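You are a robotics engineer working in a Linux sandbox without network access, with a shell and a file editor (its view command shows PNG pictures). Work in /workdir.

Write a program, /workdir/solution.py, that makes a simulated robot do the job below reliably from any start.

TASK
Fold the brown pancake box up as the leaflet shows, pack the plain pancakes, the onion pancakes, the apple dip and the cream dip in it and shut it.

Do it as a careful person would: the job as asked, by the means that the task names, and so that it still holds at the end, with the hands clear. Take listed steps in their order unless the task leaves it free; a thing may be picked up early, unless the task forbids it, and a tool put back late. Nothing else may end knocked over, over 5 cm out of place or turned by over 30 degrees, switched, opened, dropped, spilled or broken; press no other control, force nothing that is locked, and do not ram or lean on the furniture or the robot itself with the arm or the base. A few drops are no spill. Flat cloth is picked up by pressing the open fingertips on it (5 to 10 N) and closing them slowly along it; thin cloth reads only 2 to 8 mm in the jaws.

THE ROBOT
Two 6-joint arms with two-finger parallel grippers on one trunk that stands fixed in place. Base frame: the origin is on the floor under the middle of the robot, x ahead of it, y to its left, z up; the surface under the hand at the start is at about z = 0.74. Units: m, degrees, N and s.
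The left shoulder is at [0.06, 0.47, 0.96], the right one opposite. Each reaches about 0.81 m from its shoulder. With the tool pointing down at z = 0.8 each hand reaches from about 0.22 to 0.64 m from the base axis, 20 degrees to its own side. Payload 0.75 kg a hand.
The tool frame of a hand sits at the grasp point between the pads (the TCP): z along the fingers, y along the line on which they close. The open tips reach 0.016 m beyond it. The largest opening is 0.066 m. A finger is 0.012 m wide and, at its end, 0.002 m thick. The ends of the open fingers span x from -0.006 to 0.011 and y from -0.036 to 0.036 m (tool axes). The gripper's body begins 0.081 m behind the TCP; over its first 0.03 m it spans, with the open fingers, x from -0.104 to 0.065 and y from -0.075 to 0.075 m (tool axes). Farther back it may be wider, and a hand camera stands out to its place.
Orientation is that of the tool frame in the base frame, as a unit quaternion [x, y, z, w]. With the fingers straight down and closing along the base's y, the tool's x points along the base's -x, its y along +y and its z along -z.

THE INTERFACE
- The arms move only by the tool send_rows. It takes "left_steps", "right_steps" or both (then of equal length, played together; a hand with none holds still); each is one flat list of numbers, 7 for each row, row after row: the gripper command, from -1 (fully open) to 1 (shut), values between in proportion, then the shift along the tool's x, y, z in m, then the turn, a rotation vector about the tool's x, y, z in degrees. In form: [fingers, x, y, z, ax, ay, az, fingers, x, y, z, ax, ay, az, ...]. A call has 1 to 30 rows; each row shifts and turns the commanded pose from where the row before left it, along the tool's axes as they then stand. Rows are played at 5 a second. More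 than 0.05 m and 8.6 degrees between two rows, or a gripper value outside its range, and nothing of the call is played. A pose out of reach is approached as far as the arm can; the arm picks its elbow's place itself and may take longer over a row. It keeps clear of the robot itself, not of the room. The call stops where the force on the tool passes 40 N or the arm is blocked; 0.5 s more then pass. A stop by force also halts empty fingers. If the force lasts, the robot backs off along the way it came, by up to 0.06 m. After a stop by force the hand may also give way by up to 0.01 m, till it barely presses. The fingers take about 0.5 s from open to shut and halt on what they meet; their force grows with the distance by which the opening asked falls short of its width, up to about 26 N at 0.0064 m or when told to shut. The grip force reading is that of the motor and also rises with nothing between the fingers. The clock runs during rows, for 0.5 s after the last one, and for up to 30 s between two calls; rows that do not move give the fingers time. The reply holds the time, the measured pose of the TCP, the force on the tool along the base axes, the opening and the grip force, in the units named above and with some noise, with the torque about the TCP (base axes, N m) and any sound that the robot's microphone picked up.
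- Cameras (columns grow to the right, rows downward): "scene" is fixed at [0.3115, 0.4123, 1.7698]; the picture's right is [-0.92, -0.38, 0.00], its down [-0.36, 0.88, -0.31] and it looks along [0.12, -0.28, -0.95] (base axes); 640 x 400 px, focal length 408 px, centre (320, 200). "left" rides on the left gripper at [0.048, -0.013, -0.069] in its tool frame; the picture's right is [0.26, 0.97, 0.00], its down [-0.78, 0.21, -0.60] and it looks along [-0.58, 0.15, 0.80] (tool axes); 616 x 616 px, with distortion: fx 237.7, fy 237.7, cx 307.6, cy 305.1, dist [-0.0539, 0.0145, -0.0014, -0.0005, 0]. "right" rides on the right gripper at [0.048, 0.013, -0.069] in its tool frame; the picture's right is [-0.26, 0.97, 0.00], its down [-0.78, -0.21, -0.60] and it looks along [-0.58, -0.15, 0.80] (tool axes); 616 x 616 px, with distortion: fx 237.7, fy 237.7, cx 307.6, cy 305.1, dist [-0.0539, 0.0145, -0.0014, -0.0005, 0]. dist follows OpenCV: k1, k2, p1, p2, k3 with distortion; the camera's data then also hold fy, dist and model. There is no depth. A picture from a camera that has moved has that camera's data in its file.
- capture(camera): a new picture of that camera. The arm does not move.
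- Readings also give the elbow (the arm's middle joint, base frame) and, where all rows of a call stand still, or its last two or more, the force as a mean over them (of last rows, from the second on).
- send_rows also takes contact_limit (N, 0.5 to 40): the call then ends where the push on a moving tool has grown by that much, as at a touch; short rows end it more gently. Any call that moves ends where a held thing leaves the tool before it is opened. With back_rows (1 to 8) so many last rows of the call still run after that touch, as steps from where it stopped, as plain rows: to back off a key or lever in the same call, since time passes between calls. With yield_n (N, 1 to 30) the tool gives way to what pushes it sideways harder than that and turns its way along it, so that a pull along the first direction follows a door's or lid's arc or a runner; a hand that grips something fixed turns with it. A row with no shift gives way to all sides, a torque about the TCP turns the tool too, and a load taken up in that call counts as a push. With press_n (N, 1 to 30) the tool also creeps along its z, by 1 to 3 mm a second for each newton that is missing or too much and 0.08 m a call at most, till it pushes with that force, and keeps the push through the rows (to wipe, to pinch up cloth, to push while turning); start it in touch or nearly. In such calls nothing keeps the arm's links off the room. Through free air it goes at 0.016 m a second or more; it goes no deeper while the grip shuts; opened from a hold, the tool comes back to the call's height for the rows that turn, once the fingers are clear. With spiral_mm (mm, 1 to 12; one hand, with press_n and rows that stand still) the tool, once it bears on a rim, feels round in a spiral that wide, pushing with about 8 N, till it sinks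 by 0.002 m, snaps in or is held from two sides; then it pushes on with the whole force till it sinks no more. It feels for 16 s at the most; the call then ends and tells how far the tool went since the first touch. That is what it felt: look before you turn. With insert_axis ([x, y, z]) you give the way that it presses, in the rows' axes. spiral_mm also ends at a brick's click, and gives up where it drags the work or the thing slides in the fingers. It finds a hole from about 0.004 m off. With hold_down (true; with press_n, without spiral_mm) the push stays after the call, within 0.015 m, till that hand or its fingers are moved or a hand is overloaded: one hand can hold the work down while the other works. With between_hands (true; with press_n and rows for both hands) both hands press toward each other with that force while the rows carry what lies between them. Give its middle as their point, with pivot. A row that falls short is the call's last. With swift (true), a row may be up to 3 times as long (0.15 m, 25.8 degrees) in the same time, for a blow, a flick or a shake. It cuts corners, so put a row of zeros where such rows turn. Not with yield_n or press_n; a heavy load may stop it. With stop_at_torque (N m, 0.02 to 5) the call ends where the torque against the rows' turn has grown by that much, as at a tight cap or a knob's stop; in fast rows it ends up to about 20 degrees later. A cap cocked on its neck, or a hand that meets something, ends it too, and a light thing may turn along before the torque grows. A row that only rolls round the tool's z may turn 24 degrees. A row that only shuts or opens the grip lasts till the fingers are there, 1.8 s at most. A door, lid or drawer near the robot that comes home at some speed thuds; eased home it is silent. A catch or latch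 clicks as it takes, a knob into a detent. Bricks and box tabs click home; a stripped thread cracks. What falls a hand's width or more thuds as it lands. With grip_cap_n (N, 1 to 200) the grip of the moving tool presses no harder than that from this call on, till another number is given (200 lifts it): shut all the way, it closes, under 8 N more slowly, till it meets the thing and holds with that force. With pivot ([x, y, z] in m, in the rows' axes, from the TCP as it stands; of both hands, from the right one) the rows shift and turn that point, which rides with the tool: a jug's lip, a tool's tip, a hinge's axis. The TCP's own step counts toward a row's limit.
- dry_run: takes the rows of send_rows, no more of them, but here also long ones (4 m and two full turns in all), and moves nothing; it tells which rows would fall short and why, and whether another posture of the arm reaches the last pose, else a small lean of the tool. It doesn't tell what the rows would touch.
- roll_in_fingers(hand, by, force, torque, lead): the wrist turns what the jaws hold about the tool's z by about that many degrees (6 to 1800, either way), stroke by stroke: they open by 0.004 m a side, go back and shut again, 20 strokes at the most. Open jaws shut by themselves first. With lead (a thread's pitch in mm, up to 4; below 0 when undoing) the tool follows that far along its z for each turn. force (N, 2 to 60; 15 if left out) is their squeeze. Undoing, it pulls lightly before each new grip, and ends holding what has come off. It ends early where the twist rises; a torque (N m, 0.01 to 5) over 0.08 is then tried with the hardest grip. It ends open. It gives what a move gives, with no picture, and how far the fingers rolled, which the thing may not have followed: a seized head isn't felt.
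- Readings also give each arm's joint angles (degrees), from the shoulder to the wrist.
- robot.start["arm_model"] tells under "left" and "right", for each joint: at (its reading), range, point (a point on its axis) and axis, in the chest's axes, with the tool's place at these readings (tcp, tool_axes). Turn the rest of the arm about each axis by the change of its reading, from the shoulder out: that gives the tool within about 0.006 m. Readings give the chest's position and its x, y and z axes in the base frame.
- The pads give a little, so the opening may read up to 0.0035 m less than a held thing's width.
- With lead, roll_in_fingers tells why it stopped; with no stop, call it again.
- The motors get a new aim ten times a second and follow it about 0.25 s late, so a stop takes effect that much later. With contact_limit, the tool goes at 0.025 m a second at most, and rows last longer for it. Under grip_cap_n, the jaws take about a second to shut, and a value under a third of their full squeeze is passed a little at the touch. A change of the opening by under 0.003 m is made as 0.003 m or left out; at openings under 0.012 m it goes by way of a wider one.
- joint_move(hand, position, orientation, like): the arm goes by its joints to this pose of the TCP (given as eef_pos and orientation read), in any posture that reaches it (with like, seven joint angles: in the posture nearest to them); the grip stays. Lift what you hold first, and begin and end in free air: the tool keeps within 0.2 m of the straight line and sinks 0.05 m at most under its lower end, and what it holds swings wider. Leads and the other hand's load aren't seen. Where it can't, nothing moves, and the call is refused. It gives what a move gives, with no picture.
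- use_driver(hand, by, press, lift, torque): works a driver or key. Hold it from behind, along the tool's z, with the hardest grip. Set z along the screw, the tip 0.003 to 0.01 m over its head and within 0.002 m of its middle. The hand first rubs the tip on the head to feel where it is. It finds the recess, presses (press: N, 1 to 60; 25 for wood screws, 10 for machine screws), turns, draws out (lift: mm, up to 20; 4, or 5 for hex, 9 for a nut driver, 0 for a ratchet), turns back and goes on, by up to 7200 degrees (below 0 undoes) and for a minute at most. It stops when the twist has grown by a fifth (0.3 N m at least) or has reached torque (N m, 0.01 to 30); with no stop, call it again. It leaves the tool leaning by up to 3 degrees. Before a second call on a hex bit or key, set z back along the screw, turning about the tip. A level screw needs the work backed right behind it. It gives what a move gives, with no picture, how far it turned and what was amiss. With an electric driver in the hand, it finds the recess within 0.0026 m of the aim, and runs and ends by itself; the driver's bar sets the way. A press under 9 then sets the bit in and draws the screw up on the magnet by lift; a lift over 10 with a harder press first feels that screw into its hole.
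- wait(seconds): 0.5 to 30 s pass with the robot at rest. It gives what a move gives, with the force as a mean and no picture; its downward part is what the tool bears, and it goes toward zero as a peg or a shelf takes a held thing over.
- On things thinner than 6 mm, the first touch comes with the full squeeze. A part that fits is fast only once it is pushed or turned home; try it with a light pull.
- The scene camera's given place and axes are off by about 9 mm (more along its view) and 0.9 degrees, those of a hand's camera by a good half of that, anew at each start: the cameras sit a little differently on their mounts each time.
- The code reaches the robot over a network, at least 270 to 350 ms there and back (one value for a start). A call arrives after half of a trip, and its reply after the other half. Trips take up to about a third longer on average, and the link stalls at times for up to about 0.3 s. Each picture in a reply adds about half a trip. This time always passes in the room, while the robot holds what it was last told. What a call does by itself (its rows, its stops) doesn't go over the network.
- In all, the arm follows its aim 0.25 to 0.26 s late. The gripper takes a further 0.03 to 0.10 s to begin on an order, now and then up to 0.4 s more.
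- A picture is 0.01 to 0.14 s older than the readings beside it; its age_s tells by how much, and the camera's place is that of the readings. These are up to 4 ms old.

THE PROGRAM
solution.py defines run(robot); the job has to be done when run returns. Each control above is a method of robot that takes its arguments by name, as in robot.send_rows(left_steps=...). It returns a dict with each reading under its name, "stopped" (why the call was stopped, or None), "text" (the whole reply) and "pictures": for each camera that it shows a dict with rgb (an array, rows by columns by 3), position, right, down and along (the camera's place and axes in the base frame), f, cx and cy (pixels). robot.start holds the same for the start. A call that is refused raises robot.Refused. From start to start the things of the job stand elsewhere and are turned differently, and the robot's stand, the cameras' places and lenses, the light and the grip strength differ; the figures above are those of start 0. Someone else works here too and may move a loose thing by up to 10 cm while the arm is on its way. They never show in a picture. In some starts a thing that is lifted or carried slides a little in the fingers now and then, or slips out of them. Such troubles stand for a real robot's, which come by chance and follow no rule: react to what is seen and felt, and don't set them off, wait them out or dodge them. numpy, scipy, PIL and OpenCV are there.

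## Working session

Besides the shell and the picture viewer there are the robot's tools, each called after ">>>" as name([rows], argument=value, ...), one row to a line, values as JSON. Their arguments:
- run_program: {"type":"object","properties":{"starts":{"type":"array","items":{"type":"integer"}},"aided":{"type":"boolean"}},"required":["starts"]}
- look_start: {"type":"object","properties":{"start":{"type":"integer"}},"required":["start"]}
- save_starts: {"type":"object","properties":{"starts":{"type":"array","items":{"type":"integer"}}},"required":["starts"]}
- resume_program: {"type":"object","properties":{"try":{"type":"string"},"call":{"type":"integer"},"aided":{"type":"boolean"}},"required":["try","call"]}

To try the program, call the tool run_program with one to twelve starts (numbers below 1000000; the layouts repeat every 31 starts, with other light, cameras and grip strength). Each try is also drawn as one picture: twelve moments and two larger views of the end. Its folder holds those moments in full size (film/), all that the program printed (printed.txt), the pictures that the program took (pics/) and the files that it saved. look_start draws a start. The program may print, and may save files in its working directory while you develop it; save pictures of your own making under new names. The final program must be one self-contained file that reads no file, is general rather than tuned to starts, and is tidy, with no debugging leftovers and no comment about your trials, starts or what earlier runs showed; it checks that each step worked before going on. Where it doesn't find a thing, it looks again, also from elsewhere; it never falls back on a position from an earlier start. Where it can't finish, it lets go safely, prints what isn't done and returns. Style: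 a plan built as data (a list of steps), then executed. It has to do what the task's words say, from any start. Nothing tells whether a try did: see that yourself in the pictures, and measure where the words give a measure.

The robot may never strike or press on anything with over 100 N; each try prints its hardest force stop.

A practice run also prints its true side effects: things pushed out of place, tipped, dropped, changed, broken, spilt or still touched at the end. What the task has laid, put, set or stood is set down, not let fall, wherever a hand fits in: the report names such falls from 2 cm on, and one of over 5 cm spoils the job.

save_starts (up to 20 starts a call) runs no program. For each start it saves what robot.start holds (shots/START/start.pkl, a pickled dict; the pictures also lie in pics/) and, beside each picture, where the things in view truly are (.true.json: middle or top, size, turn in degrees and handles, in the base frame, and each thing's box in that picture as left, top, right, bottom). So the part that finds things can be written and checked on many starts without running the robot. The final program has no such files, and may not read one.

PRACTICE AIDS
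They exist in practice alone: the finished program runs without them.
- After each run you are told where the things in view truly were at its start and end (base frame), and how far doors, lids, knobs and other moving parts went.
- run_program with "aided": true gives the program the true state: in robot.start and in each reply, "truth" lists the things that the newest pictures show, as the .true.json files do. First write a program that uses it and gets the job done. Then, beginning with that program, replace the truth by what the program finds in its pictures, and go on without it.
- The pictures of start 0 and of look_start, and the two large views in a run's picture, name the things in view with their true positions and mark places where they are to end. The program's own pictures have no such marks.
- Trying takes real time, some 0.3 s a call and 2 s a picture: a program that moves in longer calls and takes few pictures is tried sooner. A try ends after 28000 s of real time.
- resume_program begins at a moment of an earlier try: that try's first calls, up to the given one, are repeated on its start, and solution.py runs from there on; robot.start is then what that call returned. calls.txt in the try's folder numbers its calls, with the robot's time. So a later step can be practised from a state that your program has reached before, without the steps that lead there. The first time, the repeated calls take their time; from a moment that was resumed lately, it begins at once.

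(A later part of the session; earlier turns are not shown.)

```bash
cd /workdir; ls; cat ex/side.py; cat src/f_fold.py
```

```text
__pycache__
dev
ex
fin.py
mk.py
pics
runs
shots
solution.py
src
start0
HIDE+=['ear']
def old_raise(j):
    arm, fork = j.left, j.fork
    _m=arm.move
    def move(*p,**k):
        if len(p)==4 and k=={'step':5}: p=(fork(-59, 76, 16), fork(-75, 90, 16), fork(-120, 100, 20),fork(-165, 100, 26))
        _m(*p,**k)
    arm.move=move; j.raise_side(); del arm.move
def main(j):
    for i in range(j.next,26):
        j.next=i; mark(str(i),PLAN[i].what)
        if i==23: old_raise(j)
        else: perform(j,PLAN[i])


# ---------------------------------------------------------------- folding

BENCH = Box(0.423, 0.295, -81)  # where the first end of the box is folded
TURNED = Box(0.405, 0.188, 95, mirror=-1)  # and where the second
SPRUNG_SIDE = {"left outer": 50, "left rim": 42, "left inner": 33}  # an end wall that is creased but not yet locked
PAD = np.array([2.5, 0.0, 6.0]) * MM

# Ways to hold the box down: place, hand's angles, gap, which edge of the fingertips bears, and force.
HOLDS = {"flap": ((210, -24, CARD), (165, 53, 90), 60, (5, 0), 16),
         "wall": ((86, -16, 63), (178, 35, 90), 60, (5, 0), 24),
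         "rim": ((100, -15, 66), (178, 10, -90), 60, (-5, 0), 24)}


def sprung(angle):
    """Where a crease comes to rest after it has been bent so far."""
    return 0.572 * max(angle - 12.6, 0)


def flat(x, y, z=0.0):
    return np.array([x, y, z]) * MM


def prying(box, panel, edge, slope, azimuth, dip, gap, depth=13):
    """The lower finger under a panel: its pad at the panel's edge, or its tip on the face once that is steeper."""
    inset = depth * (slope > dip)
    spot = np.array(edge) - np.multiply(PANELS[panel][1], inset)
    pad = fingertip(-1, gap) - flat(0, 0, depth - inset)
    return Pose(box.on(panel, *spot, 0), box.pointing(azimuth, dip), gap, pad)


class Folder(Finder):
    def steer(self, way, **options):
        """Lead the working hand through pairs of the box's state and the hand's pose."""
        self.worker.move(*[pose for _, pose in way], **options)
        self.box = way[-1][0]

    def lead(self, panel, grasp, *states, lift=0):
        """Take the box through these states by a panel that the left hand holds."""
        way = [(self.box, None)]
        for state in states:
            way += [(box, box.carry(panel, grasp).but(shift=UP * lift * MM)) for box in way[-1][0].toward(state)]
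        self.steer(way[1:])
        require(self.left.opening > 0.8, f"the {panel} slipped from the fingers")

    def approach(self, pose, run_up, ahead=0):
        """Bring the left hand to a pose from above the walls, the last part along its fingers."""
        above = pose.backed(run_up).aloft()
        self.worker.travel(above.but(shift=self.box.axes @ flat(0, -ahead)))
        self.worker.move(above, pose.backed(run_up), pose, step=14)

    def retreat(self, run_up):
        back = self.worker.goal.backed(run_up)
        self.worker.move(back, back.aloft(), step=16)

    def pinch_up(self, panel, edge, azimuth, side, gap, force, angle=52):
        """Raise a flat flap between one fingertip at its edge and one pressed down at its crease."""
        arm, inward, shove = self.left, heading(azimuth), 3
        level = np.degrees((CARD - 0.3) / gap)

        def grasp(depth, height, tilt, push=0):
            axes = turn(np.cross(inward, UP), tilt) @ frame(-UP, inward * side)
            return Pose(flat(*edge, height) + inward * depth * MM, axes, gap, fingertip(-side, gap), -UP * push)

        def pose(*values):
            return self.box.carry("floor", grasp(*values))

        require(self.locate([arm.look_from(pose(-8, 50, 8))]), "the box has been moved")
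        arm.move(pose(-8, 3, 8), step=10)
        arm.move(pose(-6, 0, 8), pose(shove, 0, 8), pose(shove, 0, level), pose(shove, 0, level, 1.7 * force),
                 step=2.5, rest=1)
        arm.grip(0, rows=5, cap=force)
        self.box = self.box.shifted(*inward[:2] * shove)
        say("pinched")
        shut = grasp(0, 0, level, 1.7 * force).but(gap=0)
        self.lead(panel, shut, self.box.but({panel: angle}))
        say("raised")
        require(arm.opening > gap - 15, f"the {panel} slipped from the fingers")
        self.lead(panel, shut, self.box.but({panel: sprung(angle) + 4}))
        self.box = self.box.but({panel: sprung(angle)})
        say("eased")
        arm.play([(arm.goal.but(gap=FULL_GAP, push=-UP * 5), arm.q_goal)] * 3, grip_cap_n=200)
        arm.move(arm.goal.backed(20).but(shift=UP * 0.005), arm.goal.backed(20).but(shift=UP * 0.06), step=12)
        say("off")

    def raise_back_wall(self):
        """Take the box by its raised back ear, draw it to the bench and stand the back wall up with it."""
        arm, ear = self.left, "left back ear"

        def grasp(slant, gap=0):
            return Pose(flat(-136, 106, CARD / 2), pointing(-slant, 0), gap, PAD)

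        def way_in(slant):
            around = self.box.carry(ear, grasp(slant, 44))
            run_up = -unit(around.axes[:, 2] * [1, 1, 0]) * 0.05
            return around.but(shift=run_up + UP * 0.06), around.but(shift=run_up + UP * 0.004), around

        self.box = self.box.but({ear: 42})
        slant = next((slant for slant in (40, 30, 20, 10, 0, -10) if arm.slack(*way_in(slant)) > 4), -20)
        arm.travel(way_in(slant)[0])
        arm.move(*way_in(slant)[1:], step=10)
        say("around")
        arm.grip(0, rows=4)
        say("gripped")
        require(arm.opening > 0.8, f"the {ear} was missed")
        far = max(self.box.outline(name)[:, 0].max() for name in PANELS)
        turned = self.box.but({ear: 42}, y=BENCH.y, yaw=BENCH.yaw)
        turned.x = min(0.40, turned.x + far - turned.outline("tuck")[:, 0].max())
        self.lead(ear, grasp(slant), turned, lift=2)
        if slant < 40:
            arm.grip(12)
            arm.move(turned.carry(ear, grasp(40, 12)))
            arm.grip(0)
        say("turned")
        for wall, angle in [(10, 40), (25, 27), (45, 7), (62, 0)]:
            self.lead(ear, grasp(40), turned.but({"back wall": wall, ear: angle}), lift=4)
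            say(f"{wall} {angle}")
        self.lead(ear, grasp(40), self.box.but(x=BENCH.x), lift=4)
        self.hold("flap")
        over_and_back = [(110, 0), (132, -7), (110, 0), (70, 4)]
        self.lead(ear, grasp(40), *[self.box.but({"back wall": w, ear: e}) for w, e in over_and_back], lift=2)
        say("eased")
        self.box = self.box.but({"back wall": 56, ear: 5})
        arm.grip(30)
        back = arm.goal.backed(60)
        arm.move(back, back.but(shift=self.box.axes @ flat(0, -100)).aloft())
        say("released")

    def hold(self, where):
        """Press the right end of the box down with the other hand."""
        arm = self.worker.partner
        place, angles, gap, inset, force = HOLDS[where]
        pose = Pose(self.box.at(*place), self.box.pointing(*angles), gap, TIP - flat(*inset))
        arm.travel(pose.backed(70).but(shift=UP * 0.03))
        self.holder, self.held = arm, where
        arm.move(pose.but(shift=UP * 0.008))
        arm.move(pose, pose.but(push=-UP * force), step=2.5, rest=1)
        say("hold", arm)

    def unhold(self):
        arm, pose = self.holder, self.holder.goal.but(push=(0, 0, 0))
        self.holder = self.held = None
        arm.move(pose, pose.but(shift=UP * 0.02), step=7)
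        arm.move(pose.backed(70).but(shift=UP * 0.03))
        if arm is self.right:
            arm.travel(REST["right"])

    def stroke(self, panel, pose_at, *folds, step=4):
        """Push a panel through these folds; pose_at gives the hand's pose for each state of the box."""
        boxes = [self.box.but({panel: fold}) for a, b in zip(folds, folds[1:]) for fold in sweep(a, b, step)]
        self.steer([(box, pose_at(box)) for box in boxes])

    def behind_wall(self, wall):
        """Where the fingertip has to be to push a long wall inward, for each state of the box."""
        def front(box):
            fold = box.folds[wall]
            return prying(box, wall, (55, -WALL_EDGE), fold, 90, ramp(fold, [30, 60, 90, 130], [76, 80, 85, 72]), 44,
                          ramp(fold, [120, 140], [13, 9]))

        def back(box):
            fold = box.folds[wall]
            axes = box.pointing(ramp(fold, [45, 70, 95, 122], [4, -12, -12, -25]),
                                ramp(fold, [95, 122, 134], [25, 55, 68]))
            spot = ramp(fold, [120, 134], [-135, -78]), ramp(fold, [120, 134], [212, 123])
            return Pose(box.on(wall, *spot, ramp(fold, [95, 122], [-9, -3])), axes, 0)

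        return {"front wall": front, "back wall": back}[wall]

    def push_wall(self, wall, end, beyond=0):
        """Push a long wall over to an angle, or so many mm beyond where its ears bear on the floor.
        Let it come back gently."""
        pose_at, start = self.behind_wall(wall), np.clip(self.box.folds[wall] - 10, 14, 70)
        if wall == "front wall":
            self.approach(pose_at(self.box.but({wall: start})).but(shift=self.box.axes @ flat(0, -8)), 0)
        else:
            self.approach(pose_at(self.box.but({wall: start})), 90)
        say("behind")
        self.stroke(wall, pose_at, start, end, step=3)
        if beyond:
            say("over")
            push = -UP - 0.22 * self.box.axes[:, 1] * PANELS[wall][1][1]
            first, *harder = [pose_at(self.box.but({wall: fold})).but(push=push * ramp(fold, [144, 152], [19, 24]))
                              for fold in sweep(144, 166, 1.5)]
            self.left.press([first])
            bearing = self.left.point()
            self.left.press(harder, lambda: np.linalg.norm(self.left.point() - bearing) > beyond * MM)
        say("bent")
        self.stroke(wall, pose_at, end, min(end, 98))
        self.stroke(wall, pose_at, min(end, 98), 76, step=2)
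        say("eased")
        self.box = self.box.but({wall: 87})
        self.retreat(30 if wall == "front wall" else 110)
        if wall == "front wall":
            self.left.move(self.left.goal.but(shift=self.box.axes @ flat(-150, 0)), step=30)

    def crease_wall(self, wall):
        """Bend a long wall over, further each time, till it stays upright."""
        near_ear, far_ear = (f"{side} {wall.split()[0]} ear" for side in SIDES)
        for beyond in (7.5, 5, 5):
            self.push_wall(wall, 142, beyond)
            self.box = self.box.but({near_ear: -22})
            self.inspect(wall, near_ear)
            self.box = self.box.but({far_ear: self.box.folds[near_ear]})
            if self.box.folds[wall] > 87:
                return

    def stand_walls(self):
        """Push the long walls upright again where they lean out, or their ears would stand too high."""
        ends = {"front wall": 94, "back wall": 90}
        for _ in range(3):
            leaning = [wall for wall in ends if self.box.folds[wall] < 86.5]
            for wall in leaning:
                self.push_wall(wall, ends[wall])
                ends[wall] += 3
            if leaning:
                self.inspect(*ends)

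    def swing_ear(self, end, most=160):
        """Sweep an ear into the box, so far that it springs back to a right angle."""
        ear, s = f"left {end} ear", {"front": -1, "back": 1}[end]

        def pose_at(box):
            fold = box.folds[ear]
            if end == "front":
                axes = box.pointing(ramp(fold, [-45, 0, 110, 130, 160], [-12, -5, 0, -7, -22]),
                                    ramp(fold, [0, 150], [62, 56]), ramp(fold, [-30, 80], [80, 0]))
            else:
                axes = box.pointing(ramp(fold, [-45, -10, 0, 130, 160], [2, -10, -10, 10, 20]),
                                    ramp(fold, [-30, 0, 90], [50, 43, 52]), lean=ramp(fold, [0, 90], [0, 20]))
            y, straight = s * ramp(fold, [-45, -10], [104, 85]), box.but({ear: max(fold, 0)})
            outward = box.on(ear, -EAR_EDGE, y) - straight.on(ear, -EAR_EDGE, y)
            return Pose(straight.on(ear, -149, y, -ramp(fold, [0, 50], [12, 4])) + outward, axes, 0)

        start = min(self.box.folds[ear], 0) - 14
        self.approach(pose_at(self.box.but({ear: start})), 70, 80 * (end == "back"))
        say("behind")
        self.stroke(ear, pose_at, start, most, step=5)
        self.left.grip(0)
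        say("swung")
        self.stroke(ear, pose_at, most, 75, step=4)
        say("eased")
        self.box = self.box.but({ear: 91})
        self.retreat(70)

    def square_ear(self, end):
        """Nip an ear for a moment where it has to stand."""
        y, lean = {"front": (-20, 4), "back": (19, 14)}[end]
        pose = Pose(self.box.at(-100.5, y, 30), self.box.pointing(0, 90, 0, lean), 56)
        self.left.travel(pose.backed(60))
        self.left.move(pose, step=12, rest=1)
        self.left.grip(0, rows=4)
        say("nipped")
        nipped = self.left.opening
        self.left.grip(24)
        self.left.move(self.left.goal.backed(60), step=12)
        self.left.move(self.left.goal.but(shift=self.box.axes @ flat(-60, -30, 20)))
        require(nipped > 0.8, f"the {end} ear does not stand in its place")

    def fork(self, x, z, dip, gap=0):
        """The fingers one over the other across the left end of the box, with the upper one's tip at x, z."""
        mirror = self.box.mirror
        axes = self.box.pointing(0, dip, 90 + 90 * mirror, 10)
        return Pose(self.box.at(x, -20, z), axes, gap, fingertip(-mirror, gap))

    def raise_side(self):
        """Raise the outer wall, lay the inner wall over it and press the crease between them, unless that is done."""
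        arm, fork = self.left, self.fork
        if self.box.folds["left rim"] > 30:
            return
        self.approach(fork(-245, 10, 42), 30)
        arm.move(fork(-224, 13, 42), step=6)
        arc = [(angle, ramp(angle, [6, 15, 30], [121, 114, 106])) for angle in sweep(6, 94, 4)]
        arm.move(*[fork(-SIDE_CREASE - r * cos(a), CARD / 2 + r * sin(a), ramp(a, [50, 94], [42, 34])) for a, r in arc])
        say("raised")
        arm.move(fork(-83, 100, 28), fork(-69, 93, 20), fork(-64, 83, 16), fork(-63, 77, 16), step=3, rest=1)
        say("over")
        arm.press([fork(*pose).but(push=self.box.axes @ [0.35, 0, -1] * force)
                   for *pose, force in [(-61, 74, 16, 14), (-60, 72, 16, 20), (-58, 67, 23, 20), (-56, 61.5, 30, 20)]])
        say("ironed")
        arm.move(fork(-59, 76, 16), fork(-75, 84, 16), fork(-125, 88, 20), fork(-165, 90, 26), step=5)
        say("off")
        self.box = self.box.but(SPRUNG_SIDE)

    def straddle(self, x, z, dip):
        """The fork opened so far that its lower finger lies on the outer wall."""
        gap = (x + 105.3) / sin(dip) if dip < 90 else (x + 105.3) * sin(dip) + (z - 65) * cos(dip)
        return self.fork(x, z, dip, min(gap, FULL_GAP))

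    def roll_side(self):
        """Roll the inner wall down into the box with one finger while the other holds the outer wall up."""
        arm, fork = self.left, self.fork
        arm.clicks = 0
        height = ramp(self.box.folds["left outer"], [15, 45], [66, 78])
        arm.travel(fork(-175, 115, 33, FULL_GAP))
        arm.move(fork(-175, height, 33, FULL_GAP), step=10)
        say("before")
        arm.move(fork(-130, height, 33, FULL_GAP), fork(-108, height + 4, 33, FULL_GAP), step=6)
        say("entered")
        arm.move(fork(-87, 90, 35, FULL_GAP), fork(-66, 88, 45, 63), step=6)
        say("upright")
        arm.move(*[self.straddle(*p) for p in [(-57, 75, 58), (-53, 60, 74), (-57, 43, 90), (-66, 29, 101)]], step=4)
        say("rolled")
        arm.move(self.straddle(-77, 19, 108), step=4)
        say("low")
        arm.move(self.straddle(-95, 25, 108), step=3)
        say("closed")
        arm.grip(0)
        say("squeezed")
        arm.grip(0, cap=2)
        arm.move(fork(-106.5, 24, 100), fork(-100, 22, 90), fork(-100, 17, 90), step=2, rest=2)
        say("seated")
        held = arm.opening
        arm.grip(40)
        self.retreat(60)
        say("off")
        require(held > 5.5, "the double wall was not between the fingers")

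    def press_side(self):
        """Press the wall's rim down so that the tabs click into the floor."""
        arm = self.left
        pose = Pose(self.box.at(-98, -15, 64), self.box.pointing(0, 90, -90), 44)
        arm.travel(pose.backed(50))
        arm.move(pose.backed(6), step=10)
        arm.move(pose, step=2)
        arm.press([pose.but(push=-UP * force) for force in sweep(19, 34, 3)],
                  lambda: arm.clicks > 1 and arm.force[2] > 27)
        arm.move(pose, pose.backed(50), step=10)
        arm.move(pose.backed(60).but(shift=self.box.axes @ flat(-120, -40)))
        require(arm.clicks, "the tabs did not click")
        self.box = self.box.but({"front wall": 89.6, "back wall": 89.6, "left front ear": 90, "left back ear": 90,
                                 "left outer": 90, "left rim": 90, "left inner": 90})

    def carry_box(self, x, y, angle):
        """Take the box by its left wall and put it down elsewhere, turned clockwise by an angle."""
        arm = self.left
        grasp = Pose(flat(-100, -20, 36), pointing(0, 90, 90 + 90 * self.box.mirror, 10), 0)
        around = self.box.carry("floor", grasp.but(gap=34))
        arm.travel(around.backed(60))
        arm.move(around, step=12)
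        arm.grip(0)
        say("gripped")
        require(arm.opening > 4, "the end wall was missed")
        arm.move(arm.goal.but(shift=UP * 0.006))
        self.lead("floor", grasp, self.box.but(x=x, y=y, yaw=self.box.yaw - angle), lift=6)
        say("carried")
        arm.move(self.box.carry("floor", grasp), step=3, rest=1)
        arm.grip(30)
        arm.move(arm.goal.backed(60), step=12)
        say("down")

    def move_box(self, onto):
        """Put the box in a place, unless it stands there. Turned round, its other end is called the left one."""
        angle = (self.box.yaw - onto.yaw + 90) % 360 - 90
        astray = abs(angle) > 4 or np.hypot(self.box.x - onto.x, self.box.y - onto.y) > 12 * MM
        if astray:
            self.carry_box(onto.x, onto.y, angle)
        if self.box.mirror != onto.mirror:
            self.box = self.box.mirrored()
        if astray:
            self.left.move(self.left.goal.but(shift=self.box.axes @ flat(-80, -75, 60)))
            self.inspect(*[ear for ear in ("left back ear", "left front ear") if self.box.folds[ear] < 45])
```

```bash
cd /workdir; cat src/i_plan.py; cat ex/full.py; cat mk.py; cat fin.py
```

```text
# ---------------------------------------------------------------- the plan

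TRIES = 4


class Step:
    """A part of the job: what it is called and what is done, how the right hand holds the box meanwhile,
    the folds that pictures have to show afterwards, and how many steps are gone back where it fails."""

    def __init__(self, what, action, *values, hold=None, shows=(), back=0):
        self.what, self.action, self.values = what, action, values
        self.hold, self.shows, self.back = hold, dict(shows), back

    def amiss(self, box):
        return ", ".join(f"the {panel} stands at {box.folds[panel]:.0f} degrees"
                         for panel, (least, most) in self.shows.items() if not least <= box.folds[panel] <= most)


def lift_inner_wall(end, finger, hold):
    return Step(f"lift the {end} inner wall", Closer.pinch_up, "left inner", (-237.7, -32), 0, finger, 65, 9,
                hold=hold, shows={"left inner": (8, 60)})


def end_steps(end, hold):
    """The ears and the double wall of the end that lies at the left hand."""
    return [
        Step(f"swing in the {end} back ear", Closer.swing_ear, "back", hold=hold),
        Step(f"swing in the {end} front ear", Closer.swing_ear, "front", hold=hold, back=1,
             shows={"left back ear": (60, 125), "left front ear": (60, 125)}),
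        Step(f"square the {end} back ear", Closer.square_ear, "back", hold=hold, back=2),
        Step(f"square the {end} front ear", Closer.square_ear, "front", hold=hold, back=2),
        Step(f"stand the long walls upright for the {end} end", Closer.stand_walls, hold=hold),
        Step(f"raise the {end} outer wall", Closer.raise_side, hold=hold),
        Step(f"roll the {end} inner wall down", Closer.roll_side, hold=hold, back=1),
        Step(f"press the {end} tabs home", Closer.press_side, hold=hold, back=3),
    ]


PLAN = [
    Step("find the flat box", Closer.find_box),
    Step("lift the left back ear", Closer.pinch_up, "left back ear", (-EAR_EDGE, 94), 0, -1, 60, 6,
         shows={"left back ear": (10, 60)}),
    Step("raise the back wall", Closer.raise_back_wall, shows={"back wall": (35, 100)}, back=1),
    lift_inner_wall("left", -1, "flap"),
    Step("lift the front wall", Closer.pinch_up, "front wall", (55, -WALL_EDGE), 90, 1, 65, 10, 46,
         hold="flap", shows={"front wall": (10, 100)}),
    Step("raise the front wall", Closer.push_wall, "front wall", 135, hold="flap", shows={"front wall": (50, 100)}),
    Step("crease the front wall", Closer.crease_wall, "front wall", hold="flap"),
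    Step("crease the back wall", Closer.crease_wall, "back wall", hold="flap"),
    *end_steps("left", "flap"),
    Step("turn the box round", Closer.move_box, TURNED),
    lift_inner_wall("right", 1, "wall"),
    *end_steps("right", "wall"),
    Step("turn the box back", Closer.move_box, COUNTER),
    *[Step(f"pack the {name}", Closer.pack, name) for name in PLACES],
    Step("see that all four tubs are in the box", Closer.count_tubs, back=len(PLACES)),
    Step("bend the lid's end flap", Closer.bend_tuck, hold="wall", shows={"tuck": (45, 100)}),
    Step("bend the lid's left wing", Closer.swing_wing, hold="wall", shows={"left wing": (78, 115)}),
    Step("bend the lid's right wing", Closer.swing_far_wing, shows={"right wing": (78, 115)}),
    Step("lower the lid", Closer.lower_lid, hold="rim", shows={"lid": (25, 70)}),
    Step("shut the lid", Closer.tuck_in, hold="rim", shows={"lid": (82, 98)}),
    Step("take the hands away", Closer.rest),
]


def perform(job, step):
    """Do a step and check it."""
    if step.hold != job.held:
        if job.held:
            job.unhold()
        if not job.seen:
            job.inspect()
        if step.hold:
            job.hold(step.hold)
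    job.seen = False
    step.action(job, *step.values)
    if step.shows:
        job.inspect(*step.shows)
        require(not step.amiss(job.box), step.amiss(job.box))


def achieve(job, step):
    """Try a step. Where it fails, let go and find the box again. Tell whether its result has come about."""
    before = job.box
    try:
        perform(job, step)
        return True
    except (Trouble, job.robot.Refused) as trouble:
        print(f"Could not {step.what}: {trouble}.")
    job.let_go()
    if job.box.mirror == before.mirror:
        job.box = job.box.but(before.folds)
    if job.calibrated:
        job.inspect(*step.shows, *job.box.loose_walls, "left outer", "left inner", lost=True)
    return bool(step.shows) and not step.amiss(job.box)


def run(robot):
    job, index, failures = Closer(robot), 0, Counter()
    job, index = resumed(job)  # dev
    try:
        while index < len(PLAN):
            job.next = index; mark(f"{index}" + "'" * sum(failures.values()), PLAN[index].what)  # dev
            if achieve(job, PLAN[index]):
                index += 1
            else:
                failures[index] += 1
                require(failures[index] < TRIES, f"{TRIES} tries to {PLAN[index].what} have failed")
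                index -= PLAN[index].back
        print("The box is folded, packed and shut.")
    except Trouble as trouble:
        job.let_go()
        print(f"Stopped, since {trouble}. Not done: {'; '.join(step.what for step in PLAN[index:])}.")
def main(j): final_run(j.robot)
#!/usr/bin/env python3
# mk.py exp.py [run mark]
import sys,glob,pickle,base64,zlib,py_compile
src=''.join(open(f).read() for f in sorted(glob.glob('/workdir/src/[a-y]_*.py')))
src=src.replace('Closer(robot), 0,','None, 0,')
state=None
if len(sys.argv)>2:
    d=glob.glob(f'/workdir/runs/{sys.argv[2]}*')[0]; m=pickle.load(open(d+'/marks.pkl','rb'))[sys.argv[3]]
    state=base64.b64encode(zlib.compress(pickle.dumps(m))).decode(); print('resume',d.split('/')[-1],'call',m[0])
open('/workdir/solution.py','w').write(src+f'STATE={state!r}\n'+open('/workdir/dev/harness.py').read()+open(sys.argv[1]).read())
py_compile.compile('/workdir/solution.py',doraise=True)
#!/usr/bin/env python3
# fin.py : the final program, without the development lines
import glob,re,py_compile,sys
src=''.join(open(f).read() for f in sorted(glob.glob('/workdir/src/[a-y]_*.py')))
out=[l for l in src.split('\n') if not l.endswith('# dev') and not re.match(r'\s*say\(',l)]
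path=sys.argv[1] if len(sys.argv)>1 else '/workdir/solution.py'
open(path,'w').write(re.sub(r'\n{4,}','\n\n\n','\n'.join(out))); py_compile.compile(path,doraise=True); print(len(out),'lines')
```

>>> resume_program(try="075_start28", call=294, aided=true)

```text
start 28: the program ran to its end; ended at 909 s after 42 calls; force stops 0; side effects: cake box left roll is still touched; picture: runs/078_start28/film.png
truly, at the start (base frame, m): brown pancake box middle [0.346, 0.234, 0.741], turned -75.0 degrees; plain pancakes middle [0.484, -0.118, 0.757], turned -116.0 degrees; brown pancake box inside top [0.35, 0.235, 0.743], turned -75.0 degrees; onion pancakes middle [0.362, -0.15, 0.757], turned -116.0 degrees; apple dip middle [0.448, -0.192, 0.757], turned -116.0 degrees; cream dip middle [0.398, -0.076, 0.757], turned -116.0 degrees; brown pancake box right outer wall middle [0.381, 0.104, 0.741], turned to 0.0 degrees (shut 90.0, open 0.0); brown pancake box back wall middle [0.443, 0.261, 0.741], turned to -0.0 degrees (shut 90.0, open 0.0); brown pancake box right back ear middle [0.476, 0.134, 0.741], turned to 0.0 degrees (shut 90.0, open 0.0); brown pancake box front wall middle [0.249, 0.208, 0.741], turned to 0.0 degrees (shut 90.0, open 0.0); brown pancake box right wall top middle [0.39, 0.07, 0.741], turned to 0.0 degrees (shut 90.0, open 0.0); brown pancake box right front ear middle [0.284, 0.082, 0.741], turned to -0.0 degrees (shut 90.0, open 0.0); brown pancake box right inner wall middle [0.399, 0.037, 0.741], turned to 0.0 degrees (shut 90.0, open 0.0); brown pancake box left outer wall middle [0.311, 0.365, 0.741], turned to 0.0 degrees (shut 90.0, open 0.0); brown pancake box lid middle [0.539, 0.286, 0.741], turned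 to 0.0 degrees (shut 90.0, open 0.0); brown pancake box left back ear middle [0.408, 0.387, 0.741], turned to 0.0 degrees (shut 90.0, open 0.0)
truly, at the end (base frame, m): brown pancake box middle [0.401, 0.187, 0.741], turned 95.0 degrees; plain pancakes middle [0.484, -0.118, 0.757], turned -116.0 degrees; brown pancake box inside top [0.397, 0.186, 0.743], turned 95.0 degrees; onion pancakes middle [0.362, -0.15, 0.757], turned -116.0 degrees; apple dip middle [0.448, -0.192, 0.757], turned -116.0 degrees; cream dip middle [0.398, -0.076, 0.757], turned -116.0 degrees; brown pancake box left wall top middle [0.41, 0.087, 0.804], turned to 94.9 degrees (shut 90.0, open 0.0); brown pancake box left inner wall middle [0.41, 0.091, 0.773], turned to 85.0 degrees (shut 90.0, open 0.0); brown pancake box left outer wall middle [0.411, 0.084, 0.773], turned to 89.7 degrees (shut 90.0, open 0.0); brown pancake box left front ear middle [0.448, 0.091, 0.772], turned to 89.6 degrees (shut 90.0, open 0.0); brown pancake box left back ear middle [0.372, 0.084, 0.772], turned to 89.6 degrees (shut 90.0, open 0.0); brown pancake box left lid wing middle [0.343, 0.065, 0.874], turned to 1.0 degrees (shut 90.0, open 0.0); brown pancake box front wall middle [0.47, 0.193, 0.773], turned to 89.4 degrees (shut 90.0, open 0.0); brown pancake box back wall middle [0.332, 0.18, 0.773], turned to 89.4 degrees (shut 90.0, open 0.0); brown pancake box lid middle [0.331, 0.18, 0.872], turned to 0.4 degrees (shut 90.0, open 0.0); brown pancake box right wall top middle [0.392, 0.287, 0.805], turned to 90.4 degrees (shut 90.0, open 0.0)
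truly, parts that move: brown pancake box right outer wall turns from 90 (shut) to 0 (open) degrees: 0 at the start, 0 to 90.4 on the way, 89.6 at the end; brown pancake box back wall turns from 90 (shut) to 0 (open) degrees: -0 at the start, -0 to 89.4 on the way, 89.4 at the end; brown pancake box right back ear turns from 90 (shut) to 0 (open) degrees: 0 at the start, 0 to 90.4 on the way, 89.6 at the end; brown pancake box front wall turns from 90 (shut) to 0 (open) degrees: 0 at the start, 0 to 89.4 on the way, 89.4 at the end; brown pancake box right wall top turns from 90 (shut) to 0 (open) degrees: 0 at the start, -0.2 to 97.9 on the way, 90.4 at the end; brown pancake box right front ear turns from 90 (shut) to 0 (open) degrees: -0 at the start, -0 to 92 on the way, 89.6 at the end; brown pancake box right inner wall turns from 90 (shut) to 0 (open) degrees: 0 at the start, 0 to 110.8 on the way, 89 at the end; brown pancake box left outer wall turns from 90 (shut) to 0 (open) degrees: 0 at the start, 0 to 89.9 on the way, 89.7 at the end
=48
#313 press l(-58,-20,72) e(2.0,-0.0,0.4) F(-4,1,23) op0.0 | d(-2,-1,-0) bw~89 fw~89 liw=85 low=90 lwt=95 riw=32 row=90 rwt=80
#314 press l(-57,-20,67) e(0.8,-0.0,-0.1) F(-1,-9,9) op0.0 | d(-2,-1,-0) bw~89 fw~89 liw=85 low=90 lwt=95 riw=32 row=90 rwt=87
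#315 press l(-57,-20,61) e(-0.8,-0.5,-0.5) F(-4,-3,11) op0.0 | d(-2,-1,-0) bw~89 fw~89 liw=85 low=90 lwt=95 riw=32 row=90 rwt=94
#315 ironed l(-57,-20,61) e(-0.8,-0.5,-0.5) F(-4,-3,11) op0.0 | d(-2,-1,-0) bw~89 fw~89 liw=85 low=90 lwt=95 riw=32 row=90 rwt=94
#316 off l(-165,-19,99) e(-0.1,0.9,-0.7) F(0,-3,-7) op0.0 | d(-2,-1,-0) bw~89 fw~89 liw=85 low=90 lwt=95 riw=32 row=51 rwt=51
== 24 roll the right inner wall down #316 t=863 d(-2,-1,-0) bw~89 fw~89 liw=85 low=90 lwt=95 riw=32 row=51 rwt=51
#318 before l(-175,-19,78) e(-0.4,1.0,0.3) F(1,7,5) op65.8 | d(-2,-1,-0) bw~89 fw~89 liw=85 low=90 lwt=95 riw=32 row=51 rwt=51
#319 entered l(-111,-19,82) e(-2.8,1.3,0.1) F(-1,-8,-8) op65.8 | d(-2,-1,-0) bw~89 fw~89 liw=85 low=90 lwt=95 riw=32 row=60 rwt=51
#320 upright l(-70,-19,86) e(-3.6,0.7,-1.5) F(-2,-1,-9) op63.2 | d(-2,-1,-0) bw~89 fw~89 liw=85 low=90 lwt=95 riw=32 row=79 rwt=51
#321 rolled l(-66,-19,31) e(-0.5,0.7,1.6) F(-6,9,4) op44.5 | d(-2,-1,-0) bw~89 fw~89 liw=85 low=90 lwt=95 riw=51 row=88 rwt=88
#322 low l(-75,-19,21) e(2.0,0.8,2.0) F(-5,8,4) op39.6 | d(-2,-1,-0) bw~89 fw~89 liw=85 low=90 lwt=95 riw=56 row=89 rwt=98
#323 closed l(-90,-19,27) e(5.5,0.8,1.5) F(11,-11,-6) op24.0 | d(-2,-1,-0) bw~89 fw~89 liw=85 low=90 lwt=95 riw=93 row=90 rwt=76
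#324 squeezed l(-93,-19,28) e(1.8,0.6,2.9) F(5,-4,-4) op14.8 | d(-2,-1,-0) bw~89 fw~89 liw=85 low=90 lwt=95 riw=111 row=90 rwt=69
#326 NOTE heard: click, click
#326 seated l(-101,-20,20) e(-0.9,-0.4,3.3) F(0,-1,8) op9.4 | d(-2,-1,-0) bw~89 fw~89 liw=85 low=90 lwt=95 riw=100 row=90 rwt=80
#328 off l(-101,-28,115) e(-1.4,2.5,-0.5) F(-0,-1,-7) op40.1 | d(-2,-1,-0) bw~89 fw~89 liw=85 low=90 lwt=95 riw=99 row=90 rwt=80
== 25 press the right tabs home #328 t=892 d(-2,-1,-0) bw~89 fw~89 liw=85 low=90 lwt=95 riw=99 row=90 rwt=80
#332 press l(-98,-14,65) e(0.4,0.5,0.9) F(0,-1,21) op44.0 | d(-2,-1,-0) bw~89 fw~89 liw=85 low=90 lwt=95 riw=89 row=90 rwt=90
#333 press l(-98,-14,65) e(0.4,0.5,0.8) F(1,-2,26) op44.0 | d(-2,-1,-0) bw~89 fw~89 liw=85 low=90 lwt=95 riw=89 row=90 rwt=90
#334 press l(-97,-15,65) e(0.9,0.5,0.8) F(-1,1,28) op44.0 | d(-2,-1,-0) bw~89 fw~89 liw=85 low=90 lwt=95 riw=89 row=90 rwt=90
== end  #336 t=909 d(-2,-1,-0) bw=89 fw=89 liw=85 low=90 lwt=95 rwt=90
```

```bash
cd /workdir; cat runs/078_start28/printed.txt | cut -c1-200; ls runs | tail -8; sed -n 290,325p runs/075_start28/calls.txt | cut -c1-220
```

```text
== 20 square the right back ear #294 t=805 d(-2,-1,-0) bw=89 fw=89 liw=85 low=90 lwt=95 riw=23
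#297 nipped l(-101,20,30) e(-0.5,1.3,0.3) F(0,-3,6) op1.9 | d(-2,-1,-0) bw~89 fw~89 liw=85 low=90 lwt=95
== 21 square the right front ear #300 t=819 d(-2,-1,-0) bw~89 fw=89 liw=85 low=90 lwt=95 riw=23
#303 nipped l(-100,-19,30) e(0.4,0.7,0.4) F(-3,3,5) op1.9 | d(-2,-1,-0) bw~89 fw~89 liw=85 low=90 lwt=95
== 22 stand the long walls upright for the right end #306 t=831 d(-2,-1,-0) bw~89 fw=89 liw=85 low=90 lwt=95 riw=23
== 23 raise the right outer wall #306 t=831 d(-2,-1,-0) bw~89 fw=89 liw=85 low=90 lwt=95 riw=23
#310 raised l(-98,-20,108) e(-2.0,0.0,0.9) F(-2,7,5) op0.0 | d(-2,-1,-0) bw~89 fw~89 liw=85 low=90 lwt=95 riw=44 row=72 rwt=10
#311 over l(-64,-20,80) e(-1.0,-0.5,3.3) F(-2,6,8) op0.0 | d(-2,-1,-0) bw~89 fw~89 liw=85 low=90 lwt=95 riw=65 row=90 rwt=14
#312 press l(-61,-20,76) e(0.5,0.1,2.2) F(-4,4,22) op0.0 | d(-2,-1,-0) bw~89 fw~89 liw=85 low=90 lwt=95 riw=42 row=90 rwt=48
#313 press l(-58,-20,72) e(2.0,-0.0,0.4) F(-4,1,23) op0.0 | d(-2,-1,-0) bw~89 fw~89 liw=85 low=90 lwt=95 riw=32 row=90 rwt=80
#314 press l(-57,-20,67) e(0.8,-0.0,-0.1) F(-1,-9,9) op0.0 | d(-2,-1,-0) bw~89 fw~89 liw=85 low=90 lwt=95 riw=32 row=90 rwt=87
#315 press l(-57,-20,61) e(-0.8,-0.5,-0.5) F(-4,-3,11) op0.0 | d(-2,-1,-0) bw~89 fw~89 liw=85 low=90 lwt=95 riw=32 row=90 rwt=94
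#315 ironed l(-57,-20,61) e(-0.8,-0.5,-0.5) F(-4,-3,11) op0.0 | d(-2,-1,-0) bw~89 fw~89 liw=85 low=90 lwt=95 riw=32 row=90 rwt=94
#316 off l(-165,-19,99) e(-0.1,0.9,-0.7) F(0,-3,-7) op0.0 | d(-2,-1,-0) bw~89 fw~89 liw=85 low=90 lwt=95 riw=32 row=51 rwt=51
== 24 roll the right inner wall down #316 t=863 d(-2,-1,-0) bw~89 fw~89 liw=85 low=90 lwt=95 riw=32 row=51 rwt=51
#318 before l(-175,-19,78) e(-0.4,1.0,0.3) F(1,7,5) op65.8 | d(-2,-1,-0) bw~89 fw~89 liw=85 low=90 lwt=95 riw=32 row=51 rwt=51
#319 entered l(-111,-19,82) e(-2.8,1.3,0.1) F(-1,-8,-8) op65.8 | d(-2,-1,-0) bw~89 fw~89 liw=85 low=90 lwt=95 riw=32 row=60 rwt=51
#320 upright l(-70,-19,86) e(-3.6,0.7,-1.5) F(-2,-1,-9) op63.2 | d(-2,-1,-0) bw~89 fw~89 liw=85 low=90 lwt=95 riw=32 row=79 rwt=51
#321 rolled l(-66,-19,31) e(-0.5,0.7,1.6) F(-6,9,4) op44.5 | d(-2,-1,-0) bw~89 fw~89 liw=85 low=90 lwt=95 riw=51 row=88 rwt=88
#322 low l(-75,-19,21) e(2.0,0.8,2.0) F(-5,8,4) op39.6 | d(-2,-1,-0) bw~89 fw~89 liw=85 low=90 lwt=95 riw=56 row=89 rwt=98
#323 closed l(-90,-19,27) e(5.5,0.8,1.5) F(11,-11,-6) op24.0 | d(-2,-1,-0) bw~89 fw~89 liw=85 low=90 lwt=95 riw=93 row=90 rwt=76
#324 squeezed l(-93,-19,28) e(1.8,0.6,2.9) F(5,-4,-4) op14.8 | d(-2,-1,-0) bw~89 fw~89 liw=85 low=90 lwt=95 riw=111 row=90 rwt=69
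#326 NOTE heard: click, click
#326 seated l(-101,-20,20) e(-0.9,-0.4,3.3) F(0,-1,8) op9.4 | d(-2,-1,-0) bw~89 fw~89 liw=85 low=90 lwt=95 riw=100 row=90 rwt=80
#328 off l(-101,-28,115) e(-1.4,2.5,-0.5) F(-0,-1,-7) op40.1 | d(-2,-1,-0) bw~89 fw~89 liw=85 low=90 lwt=95 riw=99 row=90 rwt=80
== 25 press the right tabs home #328 t=892 d(-2,-1,-0) bw~89 fw~89 liw=85 low=90 lwt=95 riw=99 row=90 rwt=80
#332 press l(-98,-14,65) e(0.4,0.5,0.9) F(0,-1,21) op44.0 | d(-2,-1,-0) bw~89 fw~89 liw=85 low=90 lwt=95 riw=89 row=90 rwt=90
#333 press l(-98,-14,65) e(0.4,0.5,0.8) F(1,-2,26) op44.0 | d(-2,-1,-0) bw~89 fw~89 liw=85 low=90 lwt=95 riw=89 row=90 rwt=90
#334 press l(-97,-15,65) e(0.9,0.5,0.8) F(-1,1,28) op44.0 | d(-2,-1,-0) bw~89 fw~89 liw=85 low=90 lwt=95 riw=89 row=90 rwt=90
== end  #336 t=909 d(-2,-1,-0) bw=89 fw=89 liw=85 low=90 lwt=95 rwt=90
072_start23
072_start24
073_start25
074_start26
074_start27
075_start28
077_start28
078_start28
290 798.5 s send_rows
291 802.4 s send_rows
292 802.8 s capture
293 804.8 s send_rows
294 805.2 s capture
295 810.6 s send_rows
296 812.7 s send_rows
297 814.8 s send_rows
298 817.3 s send_rows
299 819.3 s send_rows
300 821.1 s send_rows
301 822.4 s send_rows
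302 824.5 s send_rows
303 826.4 s send_rows
304 828.9 s send_rows
305 830.8 s send_rows
306 832.5 s send_rows
307 835.1 s send_rows
308 838.2 s send_rows
309 839.9 s send_rows
310 845.5 s send_rows
311 850.3 s send_rows
312 852.1 s send_rows
313 853.6 s send_rows
314 855.5 s send_rows
315 857.4 s send_rows
316 862.4 s send_rows
317 864.2 s send_rows
318 868.6 s send_rows
319 873.5 s send_rows
320 875.2 s send_rows
321 877.0 s send_rows
322 878.7 s send_rows
323 880.3 s send_rows
324 883.6 s send_rows
325 885.7 s send_rows
```

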